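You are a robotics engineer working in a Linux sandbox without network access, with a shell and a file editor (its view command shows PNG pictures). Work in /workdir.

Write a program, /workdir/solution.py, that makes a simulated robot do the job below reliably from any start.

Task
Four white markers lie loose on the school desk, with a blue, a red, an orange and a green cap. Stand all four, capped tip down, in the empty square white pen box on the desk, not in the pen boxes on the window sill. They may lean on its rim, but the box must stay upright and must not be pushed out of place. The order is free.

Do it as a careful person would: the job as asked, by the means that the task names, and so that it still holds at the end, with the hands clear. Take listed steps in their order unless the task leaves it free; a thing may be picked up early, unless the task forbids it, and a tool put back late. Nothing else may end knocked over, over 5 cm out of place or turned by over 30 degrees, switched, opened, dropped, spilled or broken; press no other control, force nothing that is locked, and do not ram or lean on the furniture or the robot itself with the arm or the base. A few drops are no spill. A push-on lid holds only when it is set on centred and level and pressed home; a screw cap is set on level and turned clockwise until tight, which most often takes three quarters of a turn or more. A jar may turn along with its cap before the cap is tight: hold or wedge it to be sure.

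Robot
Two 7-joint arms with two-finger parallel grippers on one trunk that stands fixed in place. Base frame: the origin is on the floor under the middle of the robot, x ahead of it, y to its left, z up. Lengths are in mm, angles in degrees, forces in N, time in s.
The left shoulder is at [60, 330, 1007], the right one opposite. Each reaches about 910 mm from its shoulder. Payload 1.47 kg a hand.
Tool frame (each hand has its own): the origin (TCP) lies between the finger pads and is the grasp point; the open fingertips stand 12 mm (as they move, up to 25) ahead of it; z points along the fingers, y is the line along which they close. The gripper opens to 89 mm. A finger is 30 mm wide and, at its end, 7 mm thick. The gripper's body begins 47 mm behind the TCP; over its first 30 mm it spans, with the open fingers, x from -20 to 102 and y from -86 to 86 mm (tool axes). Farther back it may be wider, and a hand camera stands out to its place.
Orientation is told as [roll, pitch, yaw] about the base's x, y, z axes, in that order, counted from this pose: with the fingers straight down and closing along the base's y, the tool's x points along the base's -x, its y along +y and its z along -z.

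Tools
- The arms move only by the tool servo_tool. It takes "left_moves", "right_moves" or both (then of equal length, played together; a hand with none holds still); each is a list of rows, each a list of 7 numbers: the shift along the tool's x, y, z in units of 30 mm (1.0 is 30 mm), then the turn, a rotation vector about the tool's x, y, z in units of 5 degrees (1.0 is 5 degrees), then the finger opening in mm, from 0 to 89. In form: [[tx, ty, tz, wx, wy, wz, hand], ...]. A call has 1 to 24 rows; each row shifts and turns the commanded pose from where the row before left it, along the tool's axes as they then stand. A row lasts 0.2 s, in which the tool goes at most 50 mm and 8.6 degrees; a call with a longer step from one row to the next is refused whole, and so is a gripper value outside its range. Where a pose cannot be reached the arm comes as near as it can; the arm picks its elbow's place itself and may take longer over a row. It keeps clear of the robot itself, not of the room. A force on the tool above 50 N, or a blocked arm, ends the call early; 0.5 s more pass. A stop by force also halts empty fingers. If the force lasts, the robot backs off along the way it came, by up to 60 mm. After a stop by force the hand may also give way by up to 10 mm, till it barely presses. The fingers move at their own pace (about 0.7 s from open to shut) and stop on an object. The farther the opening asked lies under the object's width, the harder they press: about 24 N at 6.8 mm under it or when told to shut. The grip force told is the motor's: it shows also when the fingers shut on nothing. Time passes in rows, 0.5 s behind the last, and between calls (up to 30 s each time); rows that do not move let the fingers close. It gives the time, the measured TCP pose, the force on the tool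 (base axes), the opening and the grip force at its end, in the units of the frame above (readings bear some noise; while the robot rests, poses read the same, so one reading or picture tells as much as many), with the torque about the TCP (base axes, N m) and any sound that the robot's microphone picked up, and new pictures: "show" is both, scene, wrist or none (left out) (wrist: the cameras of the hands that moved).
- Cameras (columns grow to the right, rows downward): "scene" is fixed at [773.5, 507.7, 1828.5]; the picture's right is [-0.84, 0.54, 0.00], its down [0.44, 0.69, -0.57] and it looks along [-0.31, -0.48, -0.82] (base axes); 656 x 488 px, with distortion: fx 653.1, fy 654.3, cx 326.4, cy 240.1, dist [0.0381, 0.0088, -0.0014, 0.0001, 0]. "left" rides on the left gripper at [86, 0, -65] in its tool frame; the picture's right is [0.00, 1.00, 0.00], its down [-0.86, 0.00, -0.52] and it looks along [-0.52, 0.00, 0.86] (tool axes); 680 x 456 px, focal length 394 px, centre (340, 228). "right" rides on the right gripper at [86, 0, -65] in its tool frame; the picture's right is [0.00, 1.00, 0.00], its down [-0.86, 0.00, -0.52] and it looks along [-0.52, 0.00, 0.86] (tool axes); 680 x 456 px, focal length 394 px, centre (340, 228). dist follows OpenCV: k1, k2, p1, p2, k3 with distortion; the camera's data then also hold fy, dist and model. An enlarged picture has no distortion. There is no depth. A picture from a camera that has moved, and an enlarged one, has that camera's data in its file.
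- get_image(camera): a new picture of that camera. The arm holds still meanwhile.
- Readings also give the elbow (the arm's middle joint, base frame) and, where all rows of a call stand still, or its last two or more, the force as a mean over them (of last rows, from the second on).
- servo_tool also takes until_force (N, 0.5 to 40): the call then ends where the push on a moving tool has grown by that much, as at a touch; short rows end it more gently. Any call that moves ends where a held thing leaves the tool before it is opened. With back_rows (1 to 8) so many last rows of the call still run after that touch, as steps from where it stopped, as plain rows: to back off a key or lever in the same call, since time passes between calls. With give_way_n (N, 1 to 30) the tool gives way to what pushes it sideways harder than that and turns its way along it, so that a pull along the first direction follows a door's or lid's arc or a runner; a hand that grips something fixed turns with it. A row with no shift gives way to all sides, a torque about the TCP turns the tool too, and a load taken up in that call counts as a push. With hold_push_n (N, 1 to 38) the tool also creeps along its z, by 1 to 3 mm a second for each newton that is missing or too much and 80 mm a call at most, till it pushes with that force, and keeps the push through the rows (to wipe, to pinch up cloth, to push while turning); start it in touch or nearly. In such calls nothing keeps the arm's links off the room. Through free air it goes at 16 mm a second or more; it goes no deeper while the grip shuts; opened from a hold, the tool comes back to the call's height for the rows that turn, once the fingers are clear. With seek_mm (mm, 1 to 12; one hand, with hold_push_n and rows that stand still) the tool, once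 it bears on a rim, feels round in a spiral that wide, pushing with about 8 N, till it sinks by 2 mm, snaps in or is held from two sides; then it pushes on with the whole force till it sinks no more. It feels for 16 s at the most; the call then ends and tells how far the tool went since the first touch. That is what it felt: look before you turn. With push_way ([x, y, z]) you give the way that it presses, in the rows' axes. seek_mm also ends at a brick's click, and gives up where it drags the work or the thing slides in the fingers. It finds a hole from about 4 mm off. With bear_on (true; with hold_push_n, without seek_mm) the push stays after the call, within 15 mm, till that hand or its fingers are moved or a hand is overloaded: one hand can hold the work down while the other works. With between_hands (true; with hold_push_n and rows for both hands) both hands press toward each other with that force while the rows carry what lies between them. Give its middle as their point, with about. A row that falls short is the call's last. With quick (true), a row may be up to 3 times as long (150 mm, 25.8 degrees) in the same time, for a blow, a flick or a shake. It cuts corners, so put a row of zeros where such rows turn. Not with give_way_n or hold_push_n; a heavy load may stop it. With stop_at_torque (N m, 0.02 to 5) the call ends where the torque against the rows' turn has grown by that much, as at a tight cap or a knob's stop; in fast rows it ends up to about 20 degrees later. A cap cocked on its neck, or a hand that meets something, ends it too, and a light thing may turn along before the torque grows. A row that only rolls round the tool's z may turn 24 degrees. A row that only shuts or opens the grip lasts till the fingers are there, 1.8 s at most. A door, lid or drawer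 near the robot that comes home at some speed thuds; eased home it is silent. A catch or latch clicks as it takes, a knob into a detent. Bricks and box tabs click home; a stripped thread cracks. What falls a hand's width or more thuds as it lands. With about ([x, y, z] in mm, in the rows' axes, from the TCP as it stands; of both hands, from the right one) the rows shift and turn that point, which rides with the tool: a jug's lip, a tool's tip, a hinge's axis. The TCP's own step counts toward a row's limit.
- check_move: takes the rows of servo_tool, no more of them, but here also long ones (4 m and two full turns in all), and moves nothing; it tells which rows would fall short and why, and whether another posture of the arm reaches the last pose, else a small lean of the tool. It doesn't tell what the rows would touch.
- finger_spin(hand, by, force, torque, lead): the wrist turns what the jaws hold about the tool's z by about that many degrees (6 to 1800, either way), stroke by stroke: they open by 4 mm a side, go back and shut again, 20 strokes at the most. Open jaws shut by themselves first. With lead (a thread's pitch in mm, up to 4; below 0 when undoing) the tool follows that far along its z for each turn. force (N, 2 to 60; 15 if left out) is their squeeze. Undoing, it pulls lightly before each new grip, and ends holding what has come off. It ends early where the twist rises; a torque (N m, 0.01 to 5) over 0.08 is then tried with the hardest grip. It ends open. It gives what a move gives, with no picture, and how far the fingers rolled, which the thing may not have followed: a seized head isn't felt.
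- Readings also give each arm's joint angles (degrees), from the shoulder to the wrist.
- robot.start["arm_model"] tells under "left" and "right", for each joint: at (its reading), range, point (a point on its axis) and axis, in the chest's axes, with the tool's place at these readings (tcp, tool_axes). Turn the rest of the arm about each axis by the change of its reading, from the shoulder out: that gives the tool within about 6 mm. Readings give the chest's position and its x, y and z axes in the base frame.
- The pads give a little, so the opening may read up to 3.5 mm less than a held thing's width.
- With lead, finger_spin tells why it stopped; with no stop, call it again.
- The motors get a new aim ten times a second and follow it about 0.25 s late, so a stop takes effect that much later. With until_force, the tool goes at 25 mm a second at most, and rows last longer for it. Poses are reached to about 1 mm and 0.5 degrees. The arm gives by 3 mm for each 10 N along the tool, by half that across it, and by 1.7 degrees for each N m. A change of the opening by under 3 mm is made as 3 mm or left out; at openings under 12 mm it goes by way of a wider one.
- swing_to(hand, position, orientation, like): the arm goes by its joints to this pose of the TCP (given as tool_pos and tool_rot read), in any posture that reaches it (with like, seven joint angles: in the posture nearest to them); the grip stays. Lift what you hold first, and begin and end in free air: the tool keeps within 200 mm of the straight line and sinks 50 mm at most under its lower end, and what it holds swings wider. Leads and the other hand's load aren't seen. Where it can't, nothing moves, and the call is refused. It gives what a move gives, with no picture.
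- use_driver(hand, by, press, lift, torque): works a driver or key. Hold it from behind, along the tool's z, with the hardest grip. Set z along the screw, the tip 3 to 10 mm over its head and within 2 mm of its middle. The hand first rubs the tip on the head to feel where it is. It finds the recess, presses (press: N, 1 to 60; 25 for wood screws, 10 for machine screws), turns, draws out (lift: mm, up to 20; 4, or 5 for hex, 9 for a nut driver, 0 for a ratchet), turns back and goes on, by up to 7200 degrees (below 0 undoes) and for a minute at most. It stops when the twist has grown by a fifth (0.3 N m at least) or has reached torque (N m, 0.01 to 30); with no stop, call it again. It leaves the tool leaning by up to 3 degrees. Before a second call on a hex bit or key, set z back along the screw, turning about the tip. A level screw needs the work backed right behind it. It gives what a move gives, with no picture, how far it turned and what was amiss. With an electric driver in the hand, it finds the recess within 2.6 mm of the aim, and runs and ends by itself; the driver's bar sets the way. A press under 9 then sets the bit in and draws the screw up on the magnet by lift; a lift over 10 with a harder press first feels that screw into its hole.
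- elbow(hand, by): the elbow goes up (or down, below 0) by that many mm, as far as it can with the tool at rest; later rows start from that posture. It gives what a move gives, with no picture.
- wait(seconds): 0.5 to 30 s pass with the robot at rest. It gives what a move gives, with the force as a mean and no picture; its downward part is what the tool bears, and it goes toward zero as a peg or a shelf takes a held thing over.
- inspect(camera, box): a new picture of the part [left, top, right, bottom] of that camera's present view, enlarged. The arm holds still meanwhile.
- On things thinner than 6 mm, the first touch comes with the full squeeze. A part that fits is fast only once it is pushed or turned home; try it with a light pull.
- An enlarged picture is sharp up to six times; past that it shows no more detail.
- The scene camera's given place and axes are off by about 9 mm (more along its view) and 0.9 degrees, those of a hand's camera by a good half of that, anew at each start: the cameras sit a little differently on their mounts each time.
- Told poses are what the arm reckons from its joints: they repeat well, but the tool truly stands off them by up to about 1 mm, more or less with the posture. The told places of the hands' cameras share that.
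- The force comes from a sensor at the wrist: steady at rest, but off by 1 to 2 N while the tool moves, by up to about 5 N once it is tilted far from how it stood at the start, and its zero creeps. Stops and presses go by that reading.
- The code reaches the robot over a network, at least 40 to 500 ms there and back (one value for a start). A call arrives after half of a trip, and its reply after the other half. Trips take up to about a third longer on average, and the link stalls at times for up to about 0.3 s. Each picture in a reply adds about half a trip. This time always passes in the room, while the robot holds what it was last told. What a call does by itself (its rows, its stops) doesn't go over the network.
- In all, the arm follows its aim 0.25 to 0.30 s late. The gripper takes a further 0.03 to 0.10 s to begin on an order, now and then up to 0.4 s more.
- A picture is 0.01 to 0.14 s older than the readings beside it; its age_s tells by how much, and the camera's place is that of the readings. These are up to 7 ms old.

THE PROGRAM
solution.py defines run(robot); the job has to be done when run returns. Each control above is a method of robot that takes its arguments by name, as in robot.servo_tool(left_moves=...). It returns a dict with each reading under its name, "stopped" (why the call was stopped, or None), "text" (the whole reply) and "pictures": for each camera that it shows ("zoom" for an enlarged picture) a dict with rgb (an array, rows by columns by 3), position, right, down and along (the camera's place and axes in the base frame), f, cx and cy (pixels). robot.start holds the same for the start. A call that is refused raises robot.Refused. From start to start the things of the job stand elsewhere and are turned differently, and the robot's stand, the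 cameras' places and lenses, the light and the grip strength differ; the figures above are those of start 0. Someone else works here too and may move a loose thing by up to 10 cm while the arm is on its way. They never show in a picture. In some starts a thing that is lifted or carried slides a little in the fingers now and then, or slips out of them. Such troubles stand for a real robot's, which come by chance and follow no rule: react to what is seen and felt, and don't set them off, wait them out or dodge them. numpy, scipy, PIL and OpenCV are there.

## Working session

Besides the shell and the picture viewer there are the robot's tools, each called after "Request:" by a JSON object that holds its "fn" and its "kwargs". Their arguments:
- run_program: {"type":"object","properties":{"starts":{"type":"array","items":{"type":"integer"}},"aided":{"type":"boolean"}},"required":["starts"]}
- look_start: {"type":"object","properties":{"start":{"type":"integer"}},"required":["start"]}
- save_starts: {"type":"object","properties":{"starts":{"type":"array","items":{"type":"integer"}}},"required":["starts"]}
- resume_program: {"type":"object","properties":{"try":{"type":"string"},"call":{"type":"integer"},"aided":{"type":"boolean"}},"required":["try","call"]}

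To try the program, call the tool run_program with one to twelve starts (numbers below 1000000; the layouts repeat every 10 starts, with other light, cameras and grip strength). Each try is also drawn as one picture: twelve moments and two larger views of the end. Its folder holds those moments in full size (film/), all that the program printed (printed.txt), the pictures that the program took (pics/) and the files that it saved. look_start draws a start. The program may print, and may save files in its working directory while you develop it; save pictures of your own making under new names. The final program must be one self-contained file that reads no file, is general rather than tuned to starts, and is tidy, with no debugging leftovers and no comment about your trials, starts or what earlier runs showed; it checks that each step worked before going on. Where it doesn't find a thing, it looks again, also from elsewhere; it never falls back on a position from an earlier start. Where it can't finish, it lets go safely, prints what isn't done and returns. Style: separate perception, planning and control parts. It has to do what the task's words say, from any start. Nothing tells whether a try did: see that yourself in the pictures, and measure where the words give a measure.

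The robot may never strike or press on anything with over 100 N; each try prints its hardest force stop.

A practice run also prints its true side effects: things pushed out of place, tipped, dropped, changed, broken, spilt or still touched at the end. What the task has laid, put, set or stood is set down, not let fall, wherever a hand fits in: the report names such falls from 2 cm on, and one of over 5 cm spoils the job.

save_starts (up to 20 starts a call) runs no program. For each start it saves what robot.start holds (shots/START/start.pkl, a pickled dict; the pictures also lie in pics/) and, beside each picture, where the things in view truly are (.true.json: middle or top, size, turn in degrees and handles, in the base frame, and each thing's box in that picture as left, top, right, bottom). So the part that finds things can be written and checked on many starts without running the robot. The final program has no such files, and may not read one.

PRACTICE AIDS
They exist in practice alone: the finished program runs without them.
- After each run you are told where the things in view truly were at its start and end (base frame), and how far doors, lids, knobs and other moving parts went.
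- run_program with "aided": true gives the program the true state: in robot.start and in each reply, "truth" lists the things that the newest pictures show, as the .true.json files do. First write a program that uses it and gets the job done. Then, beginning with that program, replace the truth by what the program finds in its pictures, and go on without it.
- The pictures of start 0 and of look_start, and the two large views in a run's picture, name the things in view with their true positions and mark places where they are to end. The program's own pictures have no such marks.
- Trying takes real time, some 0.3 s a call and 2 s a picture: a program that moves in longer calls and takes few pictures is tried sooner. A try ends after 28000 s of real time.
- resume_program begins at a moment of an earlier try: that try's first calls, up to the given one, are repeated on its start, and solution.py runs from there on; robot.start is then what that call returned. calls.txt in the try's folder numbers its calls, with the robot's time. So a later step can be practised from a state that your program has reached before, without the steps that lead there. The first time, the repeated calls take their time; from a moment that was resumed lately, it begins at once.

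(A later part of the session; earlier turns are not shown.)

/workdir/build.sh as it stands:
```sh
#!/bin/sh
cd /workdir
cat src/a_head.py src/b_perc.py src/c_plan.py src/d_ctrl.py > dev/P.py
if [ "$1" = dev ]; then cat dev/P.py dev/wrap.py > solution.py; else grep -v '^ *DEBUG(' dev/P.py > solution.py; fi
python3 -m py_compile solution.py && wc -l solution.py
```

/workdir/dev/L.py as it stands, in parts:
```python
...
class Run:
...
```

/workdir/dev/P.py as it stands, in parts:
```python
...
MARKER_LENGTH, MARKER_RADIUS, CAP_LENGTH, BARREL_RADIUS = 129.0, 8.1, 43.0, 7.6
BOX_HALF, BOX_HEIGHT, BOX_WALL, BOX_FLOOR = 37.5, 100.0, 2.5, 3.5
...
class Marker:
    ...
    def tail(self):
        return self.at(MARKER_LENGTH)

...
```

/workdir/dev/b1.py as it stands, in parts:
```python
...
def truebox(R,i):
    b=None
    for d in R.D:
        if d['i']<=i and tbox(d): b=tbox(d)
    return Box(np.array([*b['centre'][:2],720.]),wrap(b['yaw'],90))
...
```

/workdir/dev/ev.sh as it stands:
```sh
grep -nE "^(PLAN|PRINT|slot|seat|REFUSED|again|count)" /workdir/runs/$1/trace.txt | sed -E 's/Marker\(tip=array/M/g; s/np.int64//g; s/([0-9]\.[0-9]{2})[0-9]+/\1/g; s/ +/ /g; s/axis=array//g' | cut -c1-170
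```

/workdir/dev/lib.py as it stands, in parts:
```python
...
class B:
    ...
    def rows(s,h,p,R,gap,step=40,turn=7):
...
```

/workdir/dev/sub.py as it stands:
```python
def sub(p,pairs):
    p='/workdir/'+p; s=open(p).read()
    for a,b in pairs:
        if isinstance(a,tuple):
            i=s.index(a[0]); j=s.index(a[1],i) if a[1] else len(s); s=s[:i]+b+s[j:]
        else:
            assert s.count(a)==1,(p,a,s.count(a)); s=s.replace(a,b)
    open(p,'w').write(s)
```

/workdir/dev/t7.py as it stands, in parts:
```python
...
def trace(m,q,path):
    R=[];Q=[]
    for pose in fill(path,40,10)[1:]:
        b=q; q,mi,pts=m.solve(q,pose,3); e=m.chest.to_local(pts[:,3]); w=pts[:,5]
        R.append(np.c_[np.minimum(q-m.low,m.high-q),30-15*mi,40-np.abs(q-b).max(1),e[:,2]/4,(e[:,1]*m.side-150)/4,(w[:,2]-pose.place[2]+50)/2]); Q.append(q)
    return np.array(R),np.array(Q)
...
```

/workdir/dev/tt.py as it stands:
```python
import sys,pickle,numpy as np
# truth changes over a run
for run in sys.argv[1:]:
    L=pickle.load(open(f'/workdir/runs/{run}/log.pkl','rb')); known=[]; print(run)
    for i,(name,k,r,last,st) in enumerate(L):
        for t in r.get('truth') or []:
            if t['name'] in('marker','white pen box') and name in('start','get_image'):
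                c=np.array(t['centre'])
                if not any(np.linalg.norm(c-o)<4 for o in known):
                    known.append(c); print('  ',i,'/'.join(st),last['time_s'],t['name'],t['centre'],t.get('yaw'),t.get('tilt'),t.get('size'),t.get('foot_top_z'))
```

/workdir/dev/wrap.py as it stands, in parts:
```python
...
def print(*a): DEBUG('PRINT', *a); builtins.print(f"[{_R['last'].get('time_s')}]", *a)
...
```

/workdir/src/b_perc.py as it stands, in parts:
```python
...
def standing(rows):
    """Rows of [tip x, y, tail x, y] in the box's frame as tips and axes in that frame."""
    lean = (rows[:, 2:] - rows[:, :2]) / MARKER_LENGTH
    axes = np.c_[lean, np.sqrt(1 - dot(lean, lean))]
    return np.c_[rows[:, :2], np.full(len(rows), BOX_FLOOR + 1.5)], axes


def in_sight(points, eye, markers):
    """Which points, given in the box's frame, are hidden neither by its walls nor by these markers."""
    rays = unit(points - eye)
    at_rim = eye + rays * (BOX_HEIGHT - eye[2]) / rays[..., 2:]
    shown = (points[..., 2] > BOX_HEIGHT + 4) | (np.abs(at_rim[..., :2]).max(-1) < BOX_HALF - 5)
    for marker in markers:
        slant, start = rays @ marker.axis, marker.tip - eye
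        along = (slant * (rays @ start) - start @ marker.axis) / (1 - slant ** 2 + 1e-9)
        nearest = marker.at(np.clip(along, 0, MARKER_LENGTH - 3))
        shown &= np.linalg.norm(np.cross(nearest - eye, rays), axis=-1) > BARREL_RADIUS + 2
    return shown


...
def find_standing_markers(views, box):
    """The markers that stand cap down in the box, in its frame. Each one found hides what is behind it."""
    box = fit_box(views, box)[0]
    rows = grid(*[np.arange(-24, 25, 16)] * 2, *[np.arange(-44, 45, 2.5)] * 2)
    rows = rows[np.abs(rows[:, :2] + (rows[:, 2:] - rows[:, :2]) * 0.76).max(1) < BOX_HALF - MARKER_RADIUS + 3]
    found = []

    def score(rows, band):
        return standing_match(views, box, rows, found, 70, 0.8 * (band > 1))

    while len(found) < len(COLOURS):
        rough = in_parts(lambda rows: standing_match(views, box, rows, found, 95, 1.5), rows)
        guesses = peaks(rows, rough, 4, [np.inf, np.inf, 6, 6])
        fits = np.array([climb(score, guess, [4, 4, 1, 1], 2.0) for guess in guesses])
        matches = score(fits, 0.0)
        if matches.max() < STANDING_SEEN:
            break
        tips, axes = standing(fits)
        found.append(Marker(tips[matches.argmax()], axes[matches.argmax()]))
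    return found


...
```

Request:
{"fn": "run_program", "kwargs": {"starts": [100,61,62,63,64,65,66,67,68,69], "aided": true}}

```text
start 100: the program ran to its end; ended at 399 s after 200 calls; force stops 0; side effects: none; picture: runs/015_start100/film.png
truly, at the start (base frame, mm): marker middle [537.0, 85.0, 728.0], turned -4.0 degrees; white pen box middle [628.0, -8.0, 770.0], turned 91.0 degrees; marker middle [507.0, 2.0, 728.0], turned -6.0 degrees; marker middle [507.0, -66.0, 728.0], turned -6.0 degrees; marker middle [509.0, -192.0, 728.0], turned 9.0 degrees; twine reel middle [692.0, -215.0, 736.0], turned -86.0 degrees; pink paper middle [630.0, -380.0, 732.0], its own corners [[488.0, -283.0, 732.0], [492.0, -483.0, 732.0], [772.0, -478.0, 732.0], [768.0, -278.0, 732.0]], 100% lying open; pink folder middle [625.0, -380.0, 726.0], turned -88.0 degrees; button middle [731.0, -148.0, 722.0], turned -73.0 degrees; button middle [734.0, -116.0, 722.0], turned -99.0 degrees; button middle [732.0, -81.0, 722.0], turned -96.0 degrees
truly, at the end (base frame, mm): marker middle [611.0, 14.0, 788.0], turned 20.0 degrees; white pen box middle [626.0, -4.0, 770.0], turned 89.0 degrees; marker middle [624.0, -24.0, 788.0], turned -4.0 degrees; marker middle [645.0, 19.0, 789.0], turned 0.0 degrees; marker middle [642.0, -26.0, 788.0], turned -6.0 degrees; pink paper middle [630.0, -380.0, 732.0], its own corners [[488.0, -283.0, 732.0], [492.0, -483.0, 732.0], [772.0, -478.0, 732.0], [768.0, -278.0, 732.0]], 100% lying open; pink folder middle [625.0, -380.0, 726.0], turned -88.0 degrees; twine reel middle [692.0, -215.0, 736.0], turned -86.0 degrees
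truly, parts that move: lamp shade turns from -50 (shut) to 50 (open) degrees: 0 at the start, 0 to 0 on the way, 0 at the end; clear bead case lid turns from 0 (shut) to 105 (open) degrees: -0 at the start, -0 to -0 on the way, -0 at the end; stapler arm turns from 0 (shut) to 16 (open) degrees: -0 at the start, -0 to -0 on the way, -0 at the end
variant 2
[274.0] Looking again: the marker is no longer between the fingers.
[398.8] All four markers stand cap down in the pen box.

start 61: the program ran to its end; ended at 441 s after 187 calls; force stops 0; side effects: none; picture: runs/015_start61/film.png
truly, at the start (base frame, mm): marker middle [587.0, 85.0, 728.0], turned -4.0 degrees; white pen box middle [745.0, 2.0, 770.0], turned 84.0 degrees; marker middle [557.0, 2.0, 728.0], turned -6.0 degrees; marker middle [557.0, -66.0, 728.0], turned -6.0 degrees; marker middle [559.0, -192.0, 728.0], turned 9.0 degrees
truly, at the end (base frame, mm): marker middle [768.0, 23.0, 789.0], turned -7.0 degrees; white pen box middle [746.0, 2.0, 770.0], turned 85.0 degrees; marker middle [741.0, -20.0, 788.0], turned -10.0 degrees; marker middle [763.0, -22.0, 789.0], turned 3.0 degrees; marker middle [747.0, 24.0, 788.0], turned -11.0 degrees
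truly, parts that move: lamp shade turns from -50 (shut) to 50 (open) degrees: 0 at the start, 0 to 0 on the way, 0 at the end; stapler arm turns from 0 (shut) to 16 (open) degrees: -0 at the start, -0 to -0 on the way, -0 at the end; clear bead case lid turns from 0 (shut) to 105 (open) degrees: -0 at the start, -0 to -0 on the way, -0 at the end
variant 4
[243.3] Looking again: the marker is no longer between the fingers.
[440.5] All four markers stand cap down in the pen box.

start 62: the program ran to its end; ended at 362 s after 185 calls; force stops 0; side effects: none; picture: runs/015_start62/film.png
truly, at the start (base frame, mm): marker middle [587.0, 85.0, 728.0], turned -4.0 degrees; white pen box middle [773.0, -22.0, 770.0], turned -2.0 degrees; marker middle [557.0, 2.0, 728.0], turned -6.0 degrees; marker middle [557.0, -66.0, 728.0], turned -6.0 degrees; marker middle [559.0, -192.0, 728.0], turned 9.0 degrees
truly, at the end (base frame, mm): marker middle [793.0, -44.0, 788.0], turned -2.0 degrees; white pen box middle [774.0, -22.0, 770.0], turned -2.0 degrees; marker middle [772.0, -43.0, 788.0], turned -2.0 degrees; marker middle [774.0, 0.0, 788.0], turned 1.0 degrees; marker middle [791.0, -1.0, 788.0], turned -9.0 degrees
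truly, parts that move: lamp shade turns from -50 (shut) to 50 (open) degrees: 0 at the start, 0 to 0 on the way, 0 at the end; lamp boom turns from -20 (shut) to 35 (open) degrees: -0.1 at the start, -0.1 to -0.1 on the way, -0.1 at the end; clear bead case lid turns from 0 (shut) to 105 (open) degrees: -0 at the start, -0 to -0 on the way, -0 at the end; stapler arm turns from 0 (shut) to 16 (open) degrees: -0 at the start, -0 to -0 on the way, -0 at the end
variant 3
[187.5] Looking again: the orange marker is no longer under the hand.
[361.8] All four markers stand cap down in the pen box.

start 63: the program ran to its end; ended at 498 s after 238 calls; force stops 0; side effects: none; picture: runs/015_start63/film.png
truly, at the start (base frame, mm): marker middle [587.0, 135.0, 728.0], turned -4.0 degrees; white pen box middle [723.0, 50.0, 770.0], turned -43.0 degrees; marker middle [557.0, 52.0, 728.0], turned -6.0 degrees; marker middle [557.0, -16.0, 728.0], turned -6.0 degrees; marker middle [559.0, -142.0, 728.0], turned 9.0 degrees; pink paper middle [680.0, -330.0, 732.0], its own corners [[538.0, -233.0, 732.0], [542.0, -433.0, 732.0], [822.0, -428.0, 732.0], [818.0, -228.0, 732.0]], 100% lying open; pink folder middle [675.0, -330.0, 726.0], turned -88.0 degrees
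truly, at the end (base frame, mm): marker middle [753.0, 52.0, 789.0], turned -3.0 degrees; white pen box middle [723.0, 50.0, 770.0], turned -43.0 degrees; marker middle [719.0, 79.0, 789.0], turned -7.0 degrees; marker middle [721.0, 22.0, 788.0], turned 4.0 degrees; marker middle [736.0, 51.0, 789.0], turned 3.0 degrees; pink paper middle [680.0, -330.0, 732.0], its own corners [[538.0, -233.0, 732.0], [542.0, -433.0, 732.0], [822.0, -428.0, 732.0], [818.0, -228.0, 732.0]], 100% lying open; pink folder middle [675.0, -330.0, 726.0], turned -88.0 degrees
truly, parts that move: lamp shade turns from -50 (shut) to 50 (open) degrees: 0 at the start, 0 to 0 on the way, 0 at the end; stapler arm turns from 0 (shut) to 16 (open) degrees: -0 at the start, -0 to -0 on the way, -0 at the end; stool seat turns from 0 (shut) to 3600 (open) degrees: -0 at the start, -0 to -0 on the way, -0 at the end
variant 4
[87.2] Looking again: the marker is no longer between the fingers.
[315.3] Looking again: the marker is no longer between the fingers.
[498.1] All four markers stand cap down in the pen box.

start 64: the program ran to its end; ended at 289 s after 152 calls; force stops 0; side effects: none; picture: runs/015_start64/film.png
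truly, at the start (base frame, mm): marker middle [587.0, 135.0, 728.0], turned -4.0 degrees; white pen box middle [714.0, 15.0, 770.0], turned -133.0 degrees; marker middle [557.0, 52.0, 728.0], turned -6.0 degrees; marker middle [557.0, -16.0, 728.0], turned -6.0 degrees; marker middle [559.0, -142.0, 728.0], turned 9.0 degrees; pink paper middle [680.0, -330.0, 732.0], its own corners [[538.0, -233.0, 732.0], [542.0, -433.0, 732.0], [822.0, -428.0, 732.0], [818.0, -228.0, 732.0]], 100% lying open; pink folder middle [675.0, -330.0, 726.0], turned -88.0 degrees
truly, at the end (base frame, mm): marker middle [746.0, 16.0, 789.0], turned -1.0 degrees; white pen box middle [716.0, 15.0, 770.0], turned -133.0 degrees; marker middle [728.0, 15.0, 788.0], turned -2.0 degrees; marker middle [713.0, 42.0, 788.0], turned 2.0 degrees; marker middle [712.0, -15.0, 788.0], turned -7.0 degrees; pink paper middle [680.0, -330.0, 732.0], its own corners [[538.0, -233.0, 732.0], [542.0, -433.0, 732.0], [822.0, -428.0, 732.0], [818.0, -228.0, 732.0]], 100% lying open; pink folder middle [675.0, -330.0, 726.0], turned -88.0 degrees
truly, parts that move: lamp shade turns from -50 (shut) to 50 (open) degrees: 0 at the start, 0 to 0 on the way, 0 at the end
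variant 2
[289.3] All four markers stand cap down in the pen box.

start 65: the program ran to its end; ended at 303 s after 150 calls; force stops 0; side effects: none; picture: runs/015_start65/film.png
truly, at the start (base frame, mm): marker middle [637.0, 86.0, 728.0], turned -4.0 degrees; white pen box middle [741.0, -4.0, 770.0], turned 130.0 degrees; marker middle [607.0, 2.0, 728.0], turned -6.0 degrees; marker middle [607.0, -66.0, 728.0], turned -6.0 degrees; marker middle [609.0, -192.0, 728.0], turned 9.0 degrees
truly, at the end (base frame, mm): marker middle [773.0, -6.0, 789.0], turned -3.0 degrees; white pen box middle [742.0, -4.0, 770.0], turned 130.0 degrees; marker middle [754.0, -4.0, 789.0], turned -2.0 degrees; marker middle [741.0, 25.0, 788.0], turned 3.0 degrees; marker middle [736.0, -33.0, 789.0], turned -8.0 degrees
truly, parts that move: lamp shade turns from -50 (shut) to 50 (open) degrees: 0 at the start, 0 to 0 on the way, 0 at the end
variant 1
[303.3] All four markers stand cap down in the pen box.

start 66: the program ran to its end; ended at 332 s after 158 calls; force stops 0; side effects: none; picture: runs/015_start66/film.png
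truly, at the start (base frame, mm): marker middle [637.0, 185.0, 728.0], turned -4.0 degrees; white pen box middle [759.0, 90.0, 770.0], turned 29.0 degrees; marker middle [607.0, 102.0, 728.0], turned -6.0 degrees; marker middle [607.0, 34.0, 728.0], turned -6.0 degrees; marker middle [609.0, -92.0, 728.0], turned 9.0 degrees
truly, at the end (base frame, mm): marker middle [748.0, 63.0, 788.0], turned 11.0 degrees; white pen box middle [761.0, 89.0, 770.0], turned 29.0 degrees; marker middle [788.0, 81.0, 789.0], turned -2.0 degrees; marker middle [765.0, 120.0, 789.0], turned 9.0 degrees; marker middle [777.0, 94.0, 788.0], turned -9.0 degrees
truly, parts that move: lamp shade turns from -50 (shut) to 50 (open) degrees: 0 at the start, 0 to 0 on the way, 0 at the end; clear bead case lid turns from 0 (shut) to 105 (open) degrees: -0 at the start, -0 to -0 on the way, -0 at the end; stool seat turns from 0 (shut) to 3600 (open) degrees: -0 at the start, -0 to -0 on the way, -0 at the end
variant 4
[332.0] All four markers stand cap down in the pen box.

start 67: the program ran to its end; ended at 314 s after 149 calls; force stops 0; side effects: none; picture: runs/015_start67/film.png
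truly, at the start (base frame, mm): marker middle [587.0, 135.0, 728.0], turned -4.0 degrees; white pen box middle [704.0, 23.0, 770.0], turned -179.0 degrees; marker middle [557.0, 52.0, 728.0], turned -6.0 degrees; marker middle [557.0, -16.0, 728.0], turned -6.0 degrees; marker middle [559.0, -142.0, 728.0], turned 9.0 degrees
truly, at the end (base frame, mm): marker middle [724.0, 46.0, 789.0], turned -1.0 degrees; white pen box middle [706.0, 23.0, 770.0], turned -179.0 degrees; marker middle [706.0, 3.0, 788.0], turned -4.0 degrees; marker middle [703.0, 46.0, 788.0], turned 1.0 degrees; marker middle [723.0, 6.0, 788.0], turned -11.0 degrees; pink paper middle [680.0, -330.0, 732.0], its own corners [[538.0, -233.0, 732.0], [542.0, -433.0, 732.0], [822.0, -428.0, 732.0], [818.0, -228.0, 732.0]], 100% lying open; pink folder middle [675.0, -330.0, 726.0], turned -88.0 degrees
truly, parts that move: lamp shade turns from -50 (shut) to 50 (open) degrees: 0 at the start, 0 to 0 on the way, 0 at the end; stool seat turns from 0 (shut) to 3600 (open) degrees: -0 at the start, -0 to -0 on the way, -0 at the end
variant 2
[313.6] All four markers stand cap down in the pen box.

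start 68: the program ran to its end; ended at 285 s after 152 calls; force stops 0; side effects: none; picture: runs/015_start68/film.png
truly, at the start (base frame, mm): marker middle [537.0, 185.0, 728.0], turned -4.0 degrees; white pen box middle [630.0, 21.0, 770.0], turned -96.0 degrees; marker middle [507.0, 102.0, 728.0], turned -6.0 degrees; marker middle [507.0, 34.0, 728.0], turned -6.0 degrees; marker middle [509.0, -92.0, 728.0], turned 9.0 degrees
truly, at the end (base frame, mm): marker middle [627.0, 0.0, 788.0], turned 11.0 degrees; white pen box middle [631.0, 21.0, 770.0], turned -96.0 degrees; marker middle [652.0, 42.0, 789.0], turned -6.0 degrees; marker middle [631.0, 43.0, 788.0], turned -4.0 degrees; marker middle [647.0, -3.0, 789.0], turned 2.0 degrees; pink paper middle [630.0, -280.0, 732.0], its own corners [[488.0, -183.0, 732.0], [492.0, -383.0, 732.0], [772.0, -378.0, 732.0], [768.0, -178.0, 732.0]], 100% lying open; pink folder middle [625.0, -280.0, 726.0], turned -88.0 degrees
truly, parts that move: lamp shade turns from -50 (shut) to 50 (open) degrees: 0 at the start, 0 to 0 on the way, 0 at the end
variant 1
[284.8] All four markers stand cap down in the pen box.

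start 69: the program ran to its end; ended at 443 s after 204 calls; force stops 0; side effects: none; picture: runs/015_start69/film.png
truly, at the start (base frame, mm): marker middle [637.0, 185.0, 728.0], turned -4.0 degrees; white pen box middle [730.0, 30.0, 770.0], turned 91.0 degrees; marker middle [607.0, 102.0, 728.0], turned -6.0 degrees; marker middle [607.0, 34.0, 728.0], turned -6.0 degrees; marker middle [609.0, -92.0, 728.0], turned 9.0 degrees
truly, at the end (base frame, mm): marker middle [750.0, 8.0, 788.0], turned 11.0 degrees; white pen box middle [731.0, 29.0, 770.0], turned 91.0 degrees; marker middle [750.0, 53.0, 789.0], turned -2.0 degrees; marker middle [730.0, 9.0, 788.0], turned -3.0 degrees; marker middle [729.0, 51.0, 788.0], turned -10.0 degrees
truly, parts that move: lamp shade turns from -50 (shut) to 50 (open) degrees: 0 at the start, 0 to 0 on the way, 0 at the end; stool seat turns from 0 (shut) to 3600 (open) degrees: -0 at the start, -0 to -0 on the way, -0 at the end
variant 5
[217.9] Looking again: the green marker is no longer under the hand.
[443.2] All four markers stand cap down in the pen box.
```

```bash
cd /workdir; python3 dev/tt.py 015_start100 | cut -c1-150 | tail -16; sh dev/ev.sh 015_start100 | cut -c1-200 | tail -14; cat > dev/marg.sh <<'E'
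cd /workdir
echo count; grep -H "^count" runs/$1_*/trace.txt | awk '$2!=$3' | cut -c1-110
echo seat; grep -h "^seat" runs/$1_*/trace.txt | awk '{print $3}' | sort -n | sed -n '1,2p;$p' | tr '\n' ' '
echo; echo held; grep -h "^held" runs/$1_*/trace.txt | awk '{print $2}' | sort -n | head -5| tr '\n' ' '
echo; echo close; grep -h "^close_up" runs/$1_*/trace.txt | awk '$3<7{print $2}' | sort -n | head -8 | tr '\n' ' '; echo
E
sh dev/marg.sh 015
```

```text
   0  0.0 marker [507.0, 2.0, 728.0] -6.0 90 [16.0, 16.0, 129.0] [720.0, 736.0]
   0  0.0 marker [507.0, -66.0, 728.0] -6.0 90 [16.0, 16.0, 129.0] [720.0, 736.0]
   0  0.0 marker [509.0, -192.0, 728.0] 9.0 90 [16.0, 16.0, 129.0] [720.0, 736.0]
   41 next_marker/insert/aim/view 84.7 marker [635.0, 2.0, 937.0] 3.0 175 [16.0, 16.0, 129.0] [872.0, 1002.0]
   44 next_marker/insert/aim/view 86.5 marker [630.0, 3.0, 940.0] 3.0 179 [16.0, 16.0, 129.0] [875.0, 1005.0]
   55 next_marker/look_into_box/views_from/view 106.6 marker [647.0, 16.0, 789.0] 2.0 166 [16.0, 16.0, 129.0] [724.0, 854.0]
   75 next_marker/insert/aim/view 141.2 marker [628.0, -14.0, 939.0] -10.0 179 [16.0, 16.0, 129.0] [874.0, 1003.0]
   86 next_marker/look_into_box/views_from/view 161.3 marker [646.0, -29.0, 788.0] -8.0 163 [16.0, 16.0, 129.0] [724.0, 853.0]
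   109 next_marker/insert/aim/view 205.9 marker [612.0, -15.0, 937.0] -3.0 179 [16.0, 16.0, 129.0] [872.0, 1001.0]
   122 next_marker/look_into_box/views_from/view 235.6 marker [628.0, -29.0, 788.0] -3.0 161 [16.0, 16.0, 129.0] [723.0, 852.0]
   145 look_again/survey/views_from/view 283.0 marker [538.0, 108.0, 728.0] -95.0 90 [16.0, 16.0, 129.0] [720.0, 736.0]
   184 next_marker/insert/aim/view 359.5 marker [616.0, 5.0, 938.0] 20.0 179 [16.0, 16.0, 129.0] [874.0, 1003.0]
   197 next_marker/look_into_box/views_from/view 391.7 marker [611.0, 14.0, 788.0] 20.0 180 [16.0, 16.0, 129.0] [724.0, 853.0]
   197 next_marker/look_into_box/views_from/view 391.7 white pen box [626.0, -4.0, 770.0] 89.0 0 [75.0, 75.0, 100.0] [720.0, 820.0]
   197 next_marker/look_into_box/views_from/view 391.7 marker [624.0, -24.0, 788.0] -4.0 161 [16.0, 16.0, 129.0] [723.0, 852.0]
   197 next_marker/look_into_box/views_from/view 391.7 marker [642.0, -26.0, 788.0] -6.0 162 [16.0, 16.0, 129.0] [723.0, 853.0]
106:count 2 2 [[33.0, 29.0], [34.0, -30.0]]
113:PLAN red left M([442.54, 15.83, 728.44]), ([ 0.98, -0.19, 0. ])) M([116. , 0. , 19.26]), ([-1., -0., -0.])) None 745.44 27.30
131:slot [-19. -13. 4. -26.] -3 [([5.0, 15.0], [33.0, 29.0]), ([5.0, -15.0], [34.0, -30.0])]
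136:slot [-19. -13. 4. -26.] -3 [([5.0, 15.0], [33.0, 29.0]), ([5.0, -15.0], [34.0, -30.0])]
141:seat True 3.6
152:count 3 3 [[17.0, -34.0], [44.0, 42.0], [32.0, -32.0]]
159:PLAN blue left M([531.90, 22.41, 728.44]), ([0.05, 0.99, 0. ])) M([120. , 0. , 19.26]), ([-1., -0., -0.])) None 745.44 15.21
173:PRINT Looking again: the marker is no longer between the fingers.
200:again 724 {'blue': ([536.0, 109.0, 728.0], 0)}
207:PLAN blue left M([531.10, 45.19, 728.44]), ([0.07, 0.99, 0. ])) M([120. , 0. , 19.26]), ([-1., -0., -0.])) None 745.44 16.17
225:slot [-18. 18. -30. 30.] 20 [([-18.0, -13.0], [17.0, -34.0]), ([-22.0, -9.0], [44.0, 42.0]), ([5.0, -15.0], [31.0, -32.0])]
230:seat True 1.9
241:count 4 4 [[18.0, -32.0], [35.0, -31.0], [34.0, 31.0], [-15.0, 16.0]]
243:PRINT All four markers stand cap down in the pen box.
count
seat
-0.7 -0.3 5.0 
held
0.54 0.55 0.55 0.55 0.55 
close
0.0 0.46 0.48 0.52 0.53 0.55 0.56 0.56 
```

```bash
cd /workdir/dev; cat > p8.py <<'E'
from sub import sub
sub('src/b_perc.py',[
('''def in_sight(points''','''def within_rim(rows):
    """For rows as `standing` takes them: whether such a marker passes inside the box's rim."""
    tips, axes = standing(rows)
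    at_rim = tips + axes * (BOX_HEIGHT - tips[:, 2:]) / axes[:, 2:]
    return np.abs(at_rim[:, :2]).max(1) < BOX_HALF - MARKER_RADIUS + 3


def in_sight(points'''),
('''    rows = rows[np.abs(rows[:, :2] + (rows[:, 2:] - rows[:, :2]) * 0.76).max(1) < BOX_HALF - MARKER_RADIUS + 3]
    found = []
''','''    rows, found = rows[within_rim(rows)], []
'''),
('''found, 70, 0.8 * (band > 1))
''','''found, 70, 0.8 * (band > 1)) * within_rim(rows)
'''),
])
E
python3 p8.py; cd ..; ./build.sh dev; cd dev; cat > g8.py <<'E'
from L import *
from b1 import truebox
R=Run('015_start100'); ds=[d for d in R.D if 'look_into_box' in d['st']]
for a,b in zip(ds[::2],ds[1::2]):
    t=truebox(R,b['i']); t.foot[2]=R.scene.desk
    print(a['i'],[(m.tip[:2].round().tolist(),m.tail[:2].round().tolist()) for m in find_standing_markers([a['v'],b['v']],t)])
E
python3 g8.py; sed -i 's/^    rows = rows\[np.abs.*/    rows = rows[within_rim(rows)]/; s/0.8 \* (band > 1))$/0.8 * (band > 1)) * within_rim(rows)/' b6.py; OMP_NUM_THREADS=1 python3 f6.py 0.58 0.8 | cut -c1-50
```

```text
1606 solution.py
55 [([9.0, 21.0], [32.0, 30.0])]
86 [([6.0, 18.0], [33.0, 29.0]), ([2.0, -14.0], [34.0, -30.0])]
122 [([-14.0, -16.0], [16.0, -33.0]), ([12.0, 28.0], [33.0, 26.0]), ([8.0, -20.0], [32.0, -32.0])]
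197 [([-24.0, -9.0], [18.0, -31.0]), ([-6.0, -10.0], [34.0, -31.0]), ([-10.0, 14.0], [34.0, 31.0]), ([-19.0, 1.0], [-15.0, 16.0])]
291 133
('010_start24', 151, 3, 4) 0.39 9 [1.13 1.75] [0.9
('010_start33', 206, 3, 4) 0.44 14 [1.29 1.26] [1.
('010_start24', 151, 2, 4) 0.45 7 [1.1  1.72] [0.9
('010_start24', 151, 1, 4) 0.45 3 [1.06 1.73] [0.8
('010_start24', 151, 0, 4) 0.46 5 [1.12 1.72] [0.9
('009_start27', 156, 3, 4) 0.47 2 [1.07 0.99] [1.0
('010_start36', 156, 3, 4) 0.48 5 [1.22 1.79] [1.1
('010_start36', 156, 2, 4) 0.49 3 [1.2  1.82] [1.0
('009_start26', 182, 3, 4) 0.5 6 [1.01 1.06] [1.01
('011_start37', 145, 3, 4) 0.5 1 [1.04 1.01] [1.01
('010_start33', 206, 4, 4) 0.41 7 [1.07 1.19] [0.7
('009_start8', 114, 2, 2) 0.38 8 [1.06 1.07] [0.85
('010_start36', 89, 2, 2) 0.37 13 [0.89 0.88] [0.7
('011_start37', 83, 2, 2) 0.35 4 [0.98 1.01] [0.74
('010_start30', 116, 3, 3) 0.34 5 [1.22 1.96] [0.8
('010_start36', 123, 3, 3) 0.33 25 [0.92 0.84] [0.
('011_start42', 151, 3, 3) 0.33 8 [0.9  1.23] [0.6
('010_start29', 84, 2, 2) 0.32 25 [0.96 0.99] [0.8
('010_start25', 115, 2, 2) 0.32 37 [0.91 1.17] [0.
('011_start46', 119, 3, 3) 0.32 19 [1.13 0.94] [1.
[0.79 0.85 0.89 0.93 1.03 1.17]
```

Request:
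{"fn": "run_program", "kwargs": {"starts": [70,71,72,73,74,75,76,77,78,79,80,88], "aided": true}}

```text
start 70: the program ran to its end; ended at 297 s after 147 calls; force stops 0; side effects: none; picture: runs/016_start70/film.png
truly, at the start (base frame, mm): marker middle [537.0, 85.0, 728.0], turned -4.0 degrees; white pen box middle [628.0, -8.0, 770.0], turned 91.0 degrees; marker middle [507.0, 2.0, 728.0], turned -6.0 degrees; marker middle [507.0, -66.0, 728.0], turned -6.0 degrees; marker middle [509.0, -192.0, 728.0], turned 9.0 degrees; plywood offcut middle [708.0, 209.0, 729.0], turned -115.0 degrees; plywood offcut middle [731.0, 231.0, 735.0], turned -39.0 degrees; plywood offcut middle [720.0, 222.0, 723.0], turned -70.0 degrees
truly, at the end (base frame, mm): marker middle [649.0, -30.0, 788.0], turned 1.0 degrees; white pen box middle [630.0, -9.0, 770.0], turned 91.0 degrees; marker middle [648.0, 15.0, 789.0], turned -3.0 degrees; marker middle [629.0, -30.0, 788.0], turned 3.0 degrees; marker middle [627.0, 13.0, 788.0], turned -10.0 degrees; pink paper middle [630.0, -380.0, 732.0], its own corners [[488.0, -283.0, 732.0], [492.0, -483.0, 732.0], [772.0, -478.0, 732.0], [768.0, -278.0, 732.0]], 100% lying open; pink folder middle [625.0, -380.0, 726.0], turned -88.0 degrees; twine reel middle [692.0, -215.0, 736.0], turned -86.0 degrees
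truly, parts that move: lamp shade turns from -50 (shut) to 50 (open) degrees: 0 at the start, 0 to 0 on the way, 0 at the end; lamp boom turns from -20 (shut) to 35 (open) degrees: -0.1 at the start, -0.1 to -0.1 on the way, -0.1 at the end; stool seat turns from 0 (shut) to 3600 (open) degrees: -0 at the start, -0 to -0 on the way, -0 at the end
[296.5] All four markers stand cap down in the pen box.

start 71: the program ran to its end; ended at 279 s after 147 calls; force stops 0; side effects: none; picture: runs/016_start71/film.png
truly, at the start (base frame, mm): marker middle [587.0, 85.0, 728.0], turned -4.0 degrees; white pen box middle [745.0, 2.0, 770.0], turned 84.0 degrees; marker middle [557.0, 2.0, 728.0], turned -6.0 degrees; marker middle [557.0, -66.0, 728.0], turned -6.0 degrees; marker middle [559.0, -192.0, 728.0], turned 9.0 degrees; plywood offcut middle [758.0, 209.0, 729.0], turned -115.0 degrees
truly, at the end (base frame, mm): marker middle [767.0, 23.0, 789.0], turned -5.0 degrees; white pen box middle [746.0, 2.0, 770.0], turned 85.0 degrees; marker middle [763.0, -21.0, 788.0], turned -2.0 degrees; marker middle [742.0, -19.0, 788.0], turned 4.0 degrees; marker middle [740.0, 25.0, 789.0], turned -11.0 degrees
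truly, parts that move: lamp shade turns from -50 (shut) to 50 (open) degrees: 0 at the start, 0 to 0 on the way, 0 at the end
[279.2] All four markers stand cap down in the pen box.

start 72: the program ran to its end; ended at 512 s after 247 calls; force stops 0; side effects: none; picture: runs/016_start72/film.png
truly, at the start (base frame, mm): marker middle [587.0, 85.0, 728.0], turned -4.0 degrees; white pen box middle [773.0, -22.0, 770.0], turned -2.0 degrees; marker middle [557.0, 2.0, 728.0], turned -6.0 degrees; marker middle [557.0, -66.0, 728.0], turned -6.0 degrees; marker middle [559.0, -192.0, 728.0], turned 9.0 degrees; pink paper middle [680.0, -380.0, 732.0], its own corners [[538.0, -283.0, 732.0], [542.0, -483.0, 732.0], [822.0, -478.0, 732.0], [818.0, -278.0, 732.0]], 100% lying open; pink folder middle [675.0, -380.0, 726.0], turned -88.0 degrees; twine reel middle [742.0, -215.0, 736.0], turned -86.0 degrees
truly, at the end (base frame, mm): marker middle [774.0, 0.0, 788.0], turned 5.0 degrees; white pen box middle [774.0, -22.0, 770.0], turned -2.0 degrees; marker middle [794.0, 0.0, 789.0], turned -2.0 degrees; marker middle [792.0, -45.0, 788.0], turned -1.0 degrees; marker middle [771.0, -44.0, 788.0], turned -7.0 degrees
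truly, parts that move: lamp shade turns from -50 (shut) to 50 (open) degrees: 0 at the start, 0 to 0 on the way, 0 at the end; stapler arm turns from 0 (shut) to 16 (open) degrees: -0 at the start, -0 to -0 on the way, -0 at the end; clear bead case lid turns from 0 (shut) to 105 (open) degrees: -0 at the start, -0 to -0 on the way, -0 at the end
[70.9] Looking again: the blue marker is no longer under the hand.
[299.6] Looking again: the marker is no longer between the fingers.
[511.4] All four markers stand cap down in the pen box.

start 73: the program ran to its end; ended at 376 s after 186 calls; force stops 0; side effects: none; picture: runs/016_start73/film.png
truly, at the start (base frame, mm): marker middle [587.0, 136.0, 728.0], turned -4.0 degrees; white pen box middle [723.0, 50.0, 770.0], turned -43.0 degrees; marker middle [557.0, 52.0, 728.0], turned -6.0 degrees; marker middle [557.0, -16.0, 728.0], turned -6.0 degrees; marker middle [559.0, -142.0, 728.0], turned 9.0 degrees
truly, at the end (base frame, mm): marker middle [721.0, 79.0, 789.0], turned 7.0 degrees; white pen box middle [724.0, 50.0, 770.0], turned -43.0 degrees; marker middle [755.0, 51.0, 789.0], turned -4.0 degrees; marker middle [724.0, 23.0, 789.0], turned 3.0 degrees; marker middle [735.0, 53.0, 788.0], turned 3.0 degrees; pink paper middle [680.0, -330.0, 732.0], its own corners [[538.0, -232.0, 732.0], [542.0, -432.0, 732.0], [822.0, -428.0, 732.0], [818.0, -228.0, 732.0]], 100% lying open; pink folder middle [675.0, -330.0, 726.0], turned -88.0 degrees
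truly, parts that move: lamp shade turns from -50 (shut) to 50 (open) degrees: 0 at the start, 0 to 0 on the way, 0 at the end; clear bead case lid turns from 0 (shut) to 105 (open) degrees: -0 at the start, -0 to -0 on the way, -0 at the end
[67.2] Looking again: the blue marker is no longer under the hand.
[376.1] All four markers stand cap down in the pen box.

start 74: the program ran to its end; ended at 400 s after 228 calls; force stops 0; side effects: none; picture: runs/016_start74/film.png
truly, at the start (base frame, mm): marker middle [587.0, 135.0, 728.0], turned -4.0 degrees; white pen box middle [714.0, 15.0, 770.0], turned -133.0 degrees; marker middle [557.0, 52.0, 728.0], turned -6.0 degrees; marker middle [557.0, -16.0, 728.0], turned -6.0 degrees; marker middle [559.0, -142.0, 728.0], turned 9.0 degrees
truly, at the end (base frame, mm): marker middle [716.0, 43.0, 789.0], turned -5.0 degrees; white pen box middle [718.0, 15.0, 770.0], turned -133.0 degrees; marker middle [718.0, -13.0, 789.0], turned 1.0 degrees; marker middle [748.0, 16.0, 789.0], turned 2.0 degrees; marker middle [727.0, 16.0, 788.0], turned 4.0 degrees; pink paper middle [680.0, -330.0, 732.0], its own corners [[538.0, -233.0, 732.0], [542.0, -433.0, 732.0], [822.0, -428.0, 732.0], [818.0, -228.0, 732.0]], 100% lying open; pink folder middle [675.0, -330.0, 726.0], turned -88.0 degrees
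truly, parts that move: lamp shade turns from -50 (shut) to 50 (open) degrees: 0 at the start, 0 to 0 on the way, 0 at the end; clear bead case lid turns from 0 (shut) to 105 (open) degrees: -0 at the start, -0 to -0 on the way, -0 at the end; stapler arm turns from 0 (shut) to 16 (open) degrees: -0 at the start, -0 to -0 on the way, -0 at the end; lamp boom turns from -20 (shut) to 35 (open) degrees: -0.1 at the start, -0.1 to -0.1 on the way, -0.1 at the end
[251.2] Looking again: the marker is no longer between the fingers.
[312.0] Looking again: the marker is no longer between the fingers.
[400.0] All four markers stand cap down in the pen box.

start 75: the program ran to its end; ended at 346 s after 147 calls; force stops 0; side effects: none; picture: runs/016_start75/film.png
truly, at the start (base frame, mm): marker middle [637.0, 85.0, 728.0], turned -4.0 degrees; white pen box middle [741.0, -4.0, 770.0], turned 130.0 degrees; marker middle [607.0, 2.0, 728.0], turned -6.0 degrees; marker middle [607.0, -66.0, 728.0], turned -6.0 degrees; marker middle [609.0, -192.0, 728.0], turned 9.0 degrees
truly, at the end (base frame, mm): marker middle [743.0, 24.0, 789.0], turned -4.0 degrees; white pen box middle [742.0, -4.0, 770.0], turned 130.0 degrees; marker middle [771.0, -7.0, 789.0], turned -5.0 degrees; marker middle [736.0, -33.0, 789.0], turned 4.0 degrees; marker middle [754.0, -2.0, 788.0], turned 3.0 degrees
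truly, parts that move: lamp shade turns from -50 (shut) to 50 (open) degrees: 0 at the start, 0 to 0 on the way, 0 at the end
[345.5] All four markers stand cap down in the pen box.

start 76: the program ran to its end; ended at 473 s after 227 calls; force stops 0; side effects: none; picture: runs/016_start76/film.png
truly, at the start (base frame, mm): marker middle [637.0, 185.0, 728.0], turned -4.0 degrees; white pen box middle [759.0, 90.0, 770.0], turned 29.0 degrees; marker middle [607.0, 102.0, 728.0], turned -6.0 degrees; marker middle [607.0, 34.0, 728.0], turned -6.0 degrees; marker middle [609.0, -92.0, 728.0], turned 9.0 degrees
truly, at the end (base frame, mm): marker middle [788.0, 81.0, 789.0], turned 13.0 degrees; white pen box middle [762.0, 89.0, 770.0], turned 29.0 degrees; marker middle [765.0, 119.0, 788.0], turned 9.0 degrees; marker middle [749.0, 63.0, 788.0], turned -1.0 degrees; marker middle [777.0, 94.0, 788.0], turned -9.0 degrees
truly, parts that move: lamp shade turns from -50 (shut) to 50 (open) degrees: 0 at the start, 0 to 0 on the way, 0 at the end; lamp arm turns from -25 (shut) to 15 (open) degrees: -0 at the start, -0 to -0 on the way, -0 at the end
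[72.7] Looking again: the red marker is no longer under the hand.
[289.9] Looking again: the orange marker is no longer under the hand.
[472.6] All four markers stand cap down in the pen box.

start 77: the program ran to its end; ended at 353 s after 186 calls; force stops 0; side effects: none; picture: runs/016_start77/film.png
truly, at the start (base frame, mm): marker middle [587.0, 136.0, 728.0], turned -4.0 degrees; white pen box middle [704.0, 23.0, 770.0], turned -179.0 degrees; marker middle [557.0, 52.0, 728.0], turned -6.0 degrees; marker middle [557.0, -16.0, 728.0], turned -6.0 degrees; marker middle [559.0, -142.0, 728.0], turned 9.0 degrees
truly, at the end (base frame, mm): marker middle [704.0, 2.0, 788.0], turned -1.0 degrees; white pen box middle [705.0, 23.0, 770.0], turned -179.0 degrees; marker middle [723.0, 46.0, 789.0], turned -2.0 degrees; marker middle [724.0, 2.0, 789.0], turned 1.0 degrees; marker middle [703.0, 45.0, 788.0], turned -9.0 degrees; pink paper middle [680.0, -330.0, 732.0], its own corners [[538.0, -232.0, 732.0], [542.0, -432.0, 732.0], [822.0, -428.0, 732.0], [818.0, -228.0, 732.0]], 100% lying open; pink folder middle [675.0, -330.0, 726.0], turned -88.0 degrees
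truly, parts that move: lamp shade turns from -50 (shut) to 50 (open) degrees: 0 at the start, 0 to 0 on the way, 0 at the end; clear bead case lid turns from 0 (shut) to 105 (open) degrees: -0 at the start, -0 to -0 on the way, -0 at the end
[129.1] Looking again: the fingers did not close on the orange marker's tail.
[352.7] All four markers stand cap down in the pen box.

start 78: the program ran to its end; ended at 298 s after 149 calls; force stops 0; side effects: none; picture: runs/016_start78/film.png
truly, at the start (base frame, mm): marker middle [537.0, 185.0, 728.0], turned -4.0 degrees; white pen box middle [630.0, 21.0, 770.0], turned -96.0 degrees; marker middle [507.0, 102.0, 728.0], turned -6.0 degrees; marker middle [507.0, 34.0, 728.0], turned -6.0 degrees; marker middle [509.0, -92.0, 728.0], turned 9.0 degrees; pink paper middle [630.0, -280.0, 732.0], its own corners [[488.0, -183.0, 732.0], [492.0, -383.0, 732.0], [772.0, -378.0, 732.0], [768.0, -178.0, 732.0]], 100% lying open; pink folder middle [625.0, -280.0, 726.0], turned -88.0 degrees; twine reel middle [692.0, -115.0, 736.0], turned -86.0 degrees; plywood offcut middle [708.0, 309.0, 729.0], turned -115.0 degrees
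truly, at the end (base frame, mm): marker middle [633.0, 42.0, 788.0], turned 10.0 degrees; white pen box middle [631.0, 20.0, 770.0], turned -96.0 degrees; marker middle [648.0, -3.0, 788.0], turned -2.0 degrees; marker middle [652.0, 42.0, 789.0], turned -6.0 degrees; marker middle [627.0, 0.0, 788.0], turned 4.0 degrees; pink paper middle [630.0, -280.0, 732.0], its own corners [[488.0, -183.0, 732.0], [492.0, -383.0, 732.0], [772.0, -378.0, 732.0], [768.0, -178.0, 732.0]], 100% lying open; pink folder middle [625.0, -280.0, 726.0], turned -88.0 degrees
truly, parts that move: lamp shade turns from -50 (shut) to 50 (open) degrees: 0 at the start, 0 to 0 on the way, 0 at the end
[297.9] All four markers stand cap down in the pen box.

start 79: the program ran to its end; ended at 322 s after 147 calls; force stops 0; side effects: none; picture: runs/016_start79/film.png
truly, at the start (base frame, mm): marker middle [637.0, 185.0, 728.0], turned -4.0 degrees; white pen box middle [730.0, 30.0, 770.0], turned 91.0 degrees; marker middle [607.0, 102.0, 728.0], turned -6.0 degrees; marker middle [607.0, 34.0, 728.0], turned -6.0 degrees; marker middle [609.0, -92.0, 728.0], turned 9.0 degrees
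truly, at the end (base frame, mm): marker middle [731.0, 52.0, 788.0], turned 10.0 degrees; white pen box middle [732.0, 30.0, 770.0], turned 91.0 degrees; marker middle [752.0, 8.0, 788.0], turned 1.0 degrees; marker middle [751.0, 53.0, 789.0], turned -1.0 degrees; marker middle [730.0, 9.0, 788.0], turned -9.0 degrees
truly, parts that move: lamp shade turns from -50 (shut) to 50 (open) degrees: 0 at the start, 0 to 0 on the way, 0 at the end
[321.5] All four markers stand cap down in the pen box.

start 80: the program ran to its end; ended at 360 s after 201 calls; force stops 0; side effects: none; picture: runs/016_start80/film.png
truly, at the start (base frame, mm): marker middle [537.0, 85.0, 728.0], turned -4.0 degrees; white pen box middle [628.0, -8.0, 770.0], turned 91.0 degrees; marker middle [507.0, 2.0, 728.0], turned -6.0 degrees; marker middle [507.0, -66.0, 728.0], turned -6.0 degrees; marker middle [509.0, -192.0, 728.0], turned 9.0 degrees; pink paper middle [630.0, -380.0, 732.0], its own corners [[488.0, -283.0, 732.0], [492.0, -483.0, 732.0], [772.0, -478.0, 732.0], [768.0, -278.0, 732.0]], 100% lying open; pink folder middle [625.0, -380.0, 726.0], turned -88.0 degrees; twine reel middle [692.0, -215.0, 736.0], turned -86.0 degrees
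truly, at the end (base frame, mm): marker middle [649.0, -31.0, 789.0], turned 2.0 degrees; white pen box middle [630.0, -8.0, 770.0], turned 91.0 degrees; marker middle [648.0, 14.0, 789.0], turned 0.0 degrees; marker middle [629.0, -30.0, 788.0], turned 2.0 degrees; marker middle [628.0, 13.0, 788.0], turned -11.0 degrees; pink paper middle [630.0, -380.0, 732.0], its own corners [[488.0, -283.0, 732.0], [492.0, -483.0, 732.0], [772.0, -478.0, 732.0], [768.0, -278.0, 732.0]], 100% lying open; pink folder middle [625.0, -380.0, 726.0], turned -88.0 degrees; twine reel middle [692.0, -215.0, 736.0], turned -86.0 degrees
truly, parts that move: lamp shade turns from -50 (shut) to 50 (open) degrees: 0 at the start, 0 to 0 on the way, 0 at the end; stapler arm turns from 0 (shut) to 16 (open) degrees: -0 at the start, -0 to -0 on the way, -0 at the end; clear bead case lid turns from 0 (shut) to 105 (open) degrees: -0 at the start, -0 to -0 on the way, -0 at the end
[177.3] Looking again: the orange marker is no longer under the hand.
[360.4] All four markers stand cap down in the pen box.

start 88: the program ran to its end; ended at 304 s after 149 calls; force stops 0; side effects: none; picture: runs/016_start88/film.png
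truly, at the start (base frame, mm): marker middle [537.0, 185.0, 728.0], turned -4.0 degrees; white pen box middle [630.0, 21.0, 770.0], turned -96.0 degrees; marker middle [507.0, 102.0, 728.0], turned -6.0 degrees; marker middle [507.0, 34.0, 728.0], turned -6.0 degrees; marker middle [509.0, -92.0, 728.0], turned 9.0 degrees; plywood offcut middle [708.0, 309.0, 729.0], turned -115.0 degrees
truly, at the end (base frame, mm): marker middle [633.0, 42.0, 788.0], turned 9.0 degrees; white pen box middle [631.0, 21.0, 770.0], turned -96.0 degrees; marker middle [648.0, -3.0, 789.0], turned -4.0 degrees; marker middle [653.0, 42.0, 789.0], turned -6.0 degrees; marker middle [628.0, -1.0, 788.0], turned 3.0 degrees; pink paper middle [630.0, -280.0, 732.0], its own corners [[488.0, -183.0, 732.0], [492.0, -383.0, 732.0], [772.0, -378.0, 732.0], [768.0, -178.0, 732.0]], 100% lying open; pink folder middle [625.0, -280.0, 726.0], turned -88.0 degrees
truly, parts that move: lamp shade turns from -50 (shut) to 50 (open) degrees: 0 at the start, 0 to 0 on the way, 0 at the end; stool seat turns from 0 (shut) to 3600 (open) degrees: -0 at the start, -0 to -0 on the way, -0 at the end
[303.8] All four markers stand cap down in the pen box.
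```

```bash
cd /workdir; sh dev/marg.sh 016
```

```text
count
seat
-0.6 -0.1 4.2 
held
0.51 0.51 0.51 0.53 0.53 
close
0.12 0.19 0.45 0.47 0.48 0.49 0.49 0.49 
```

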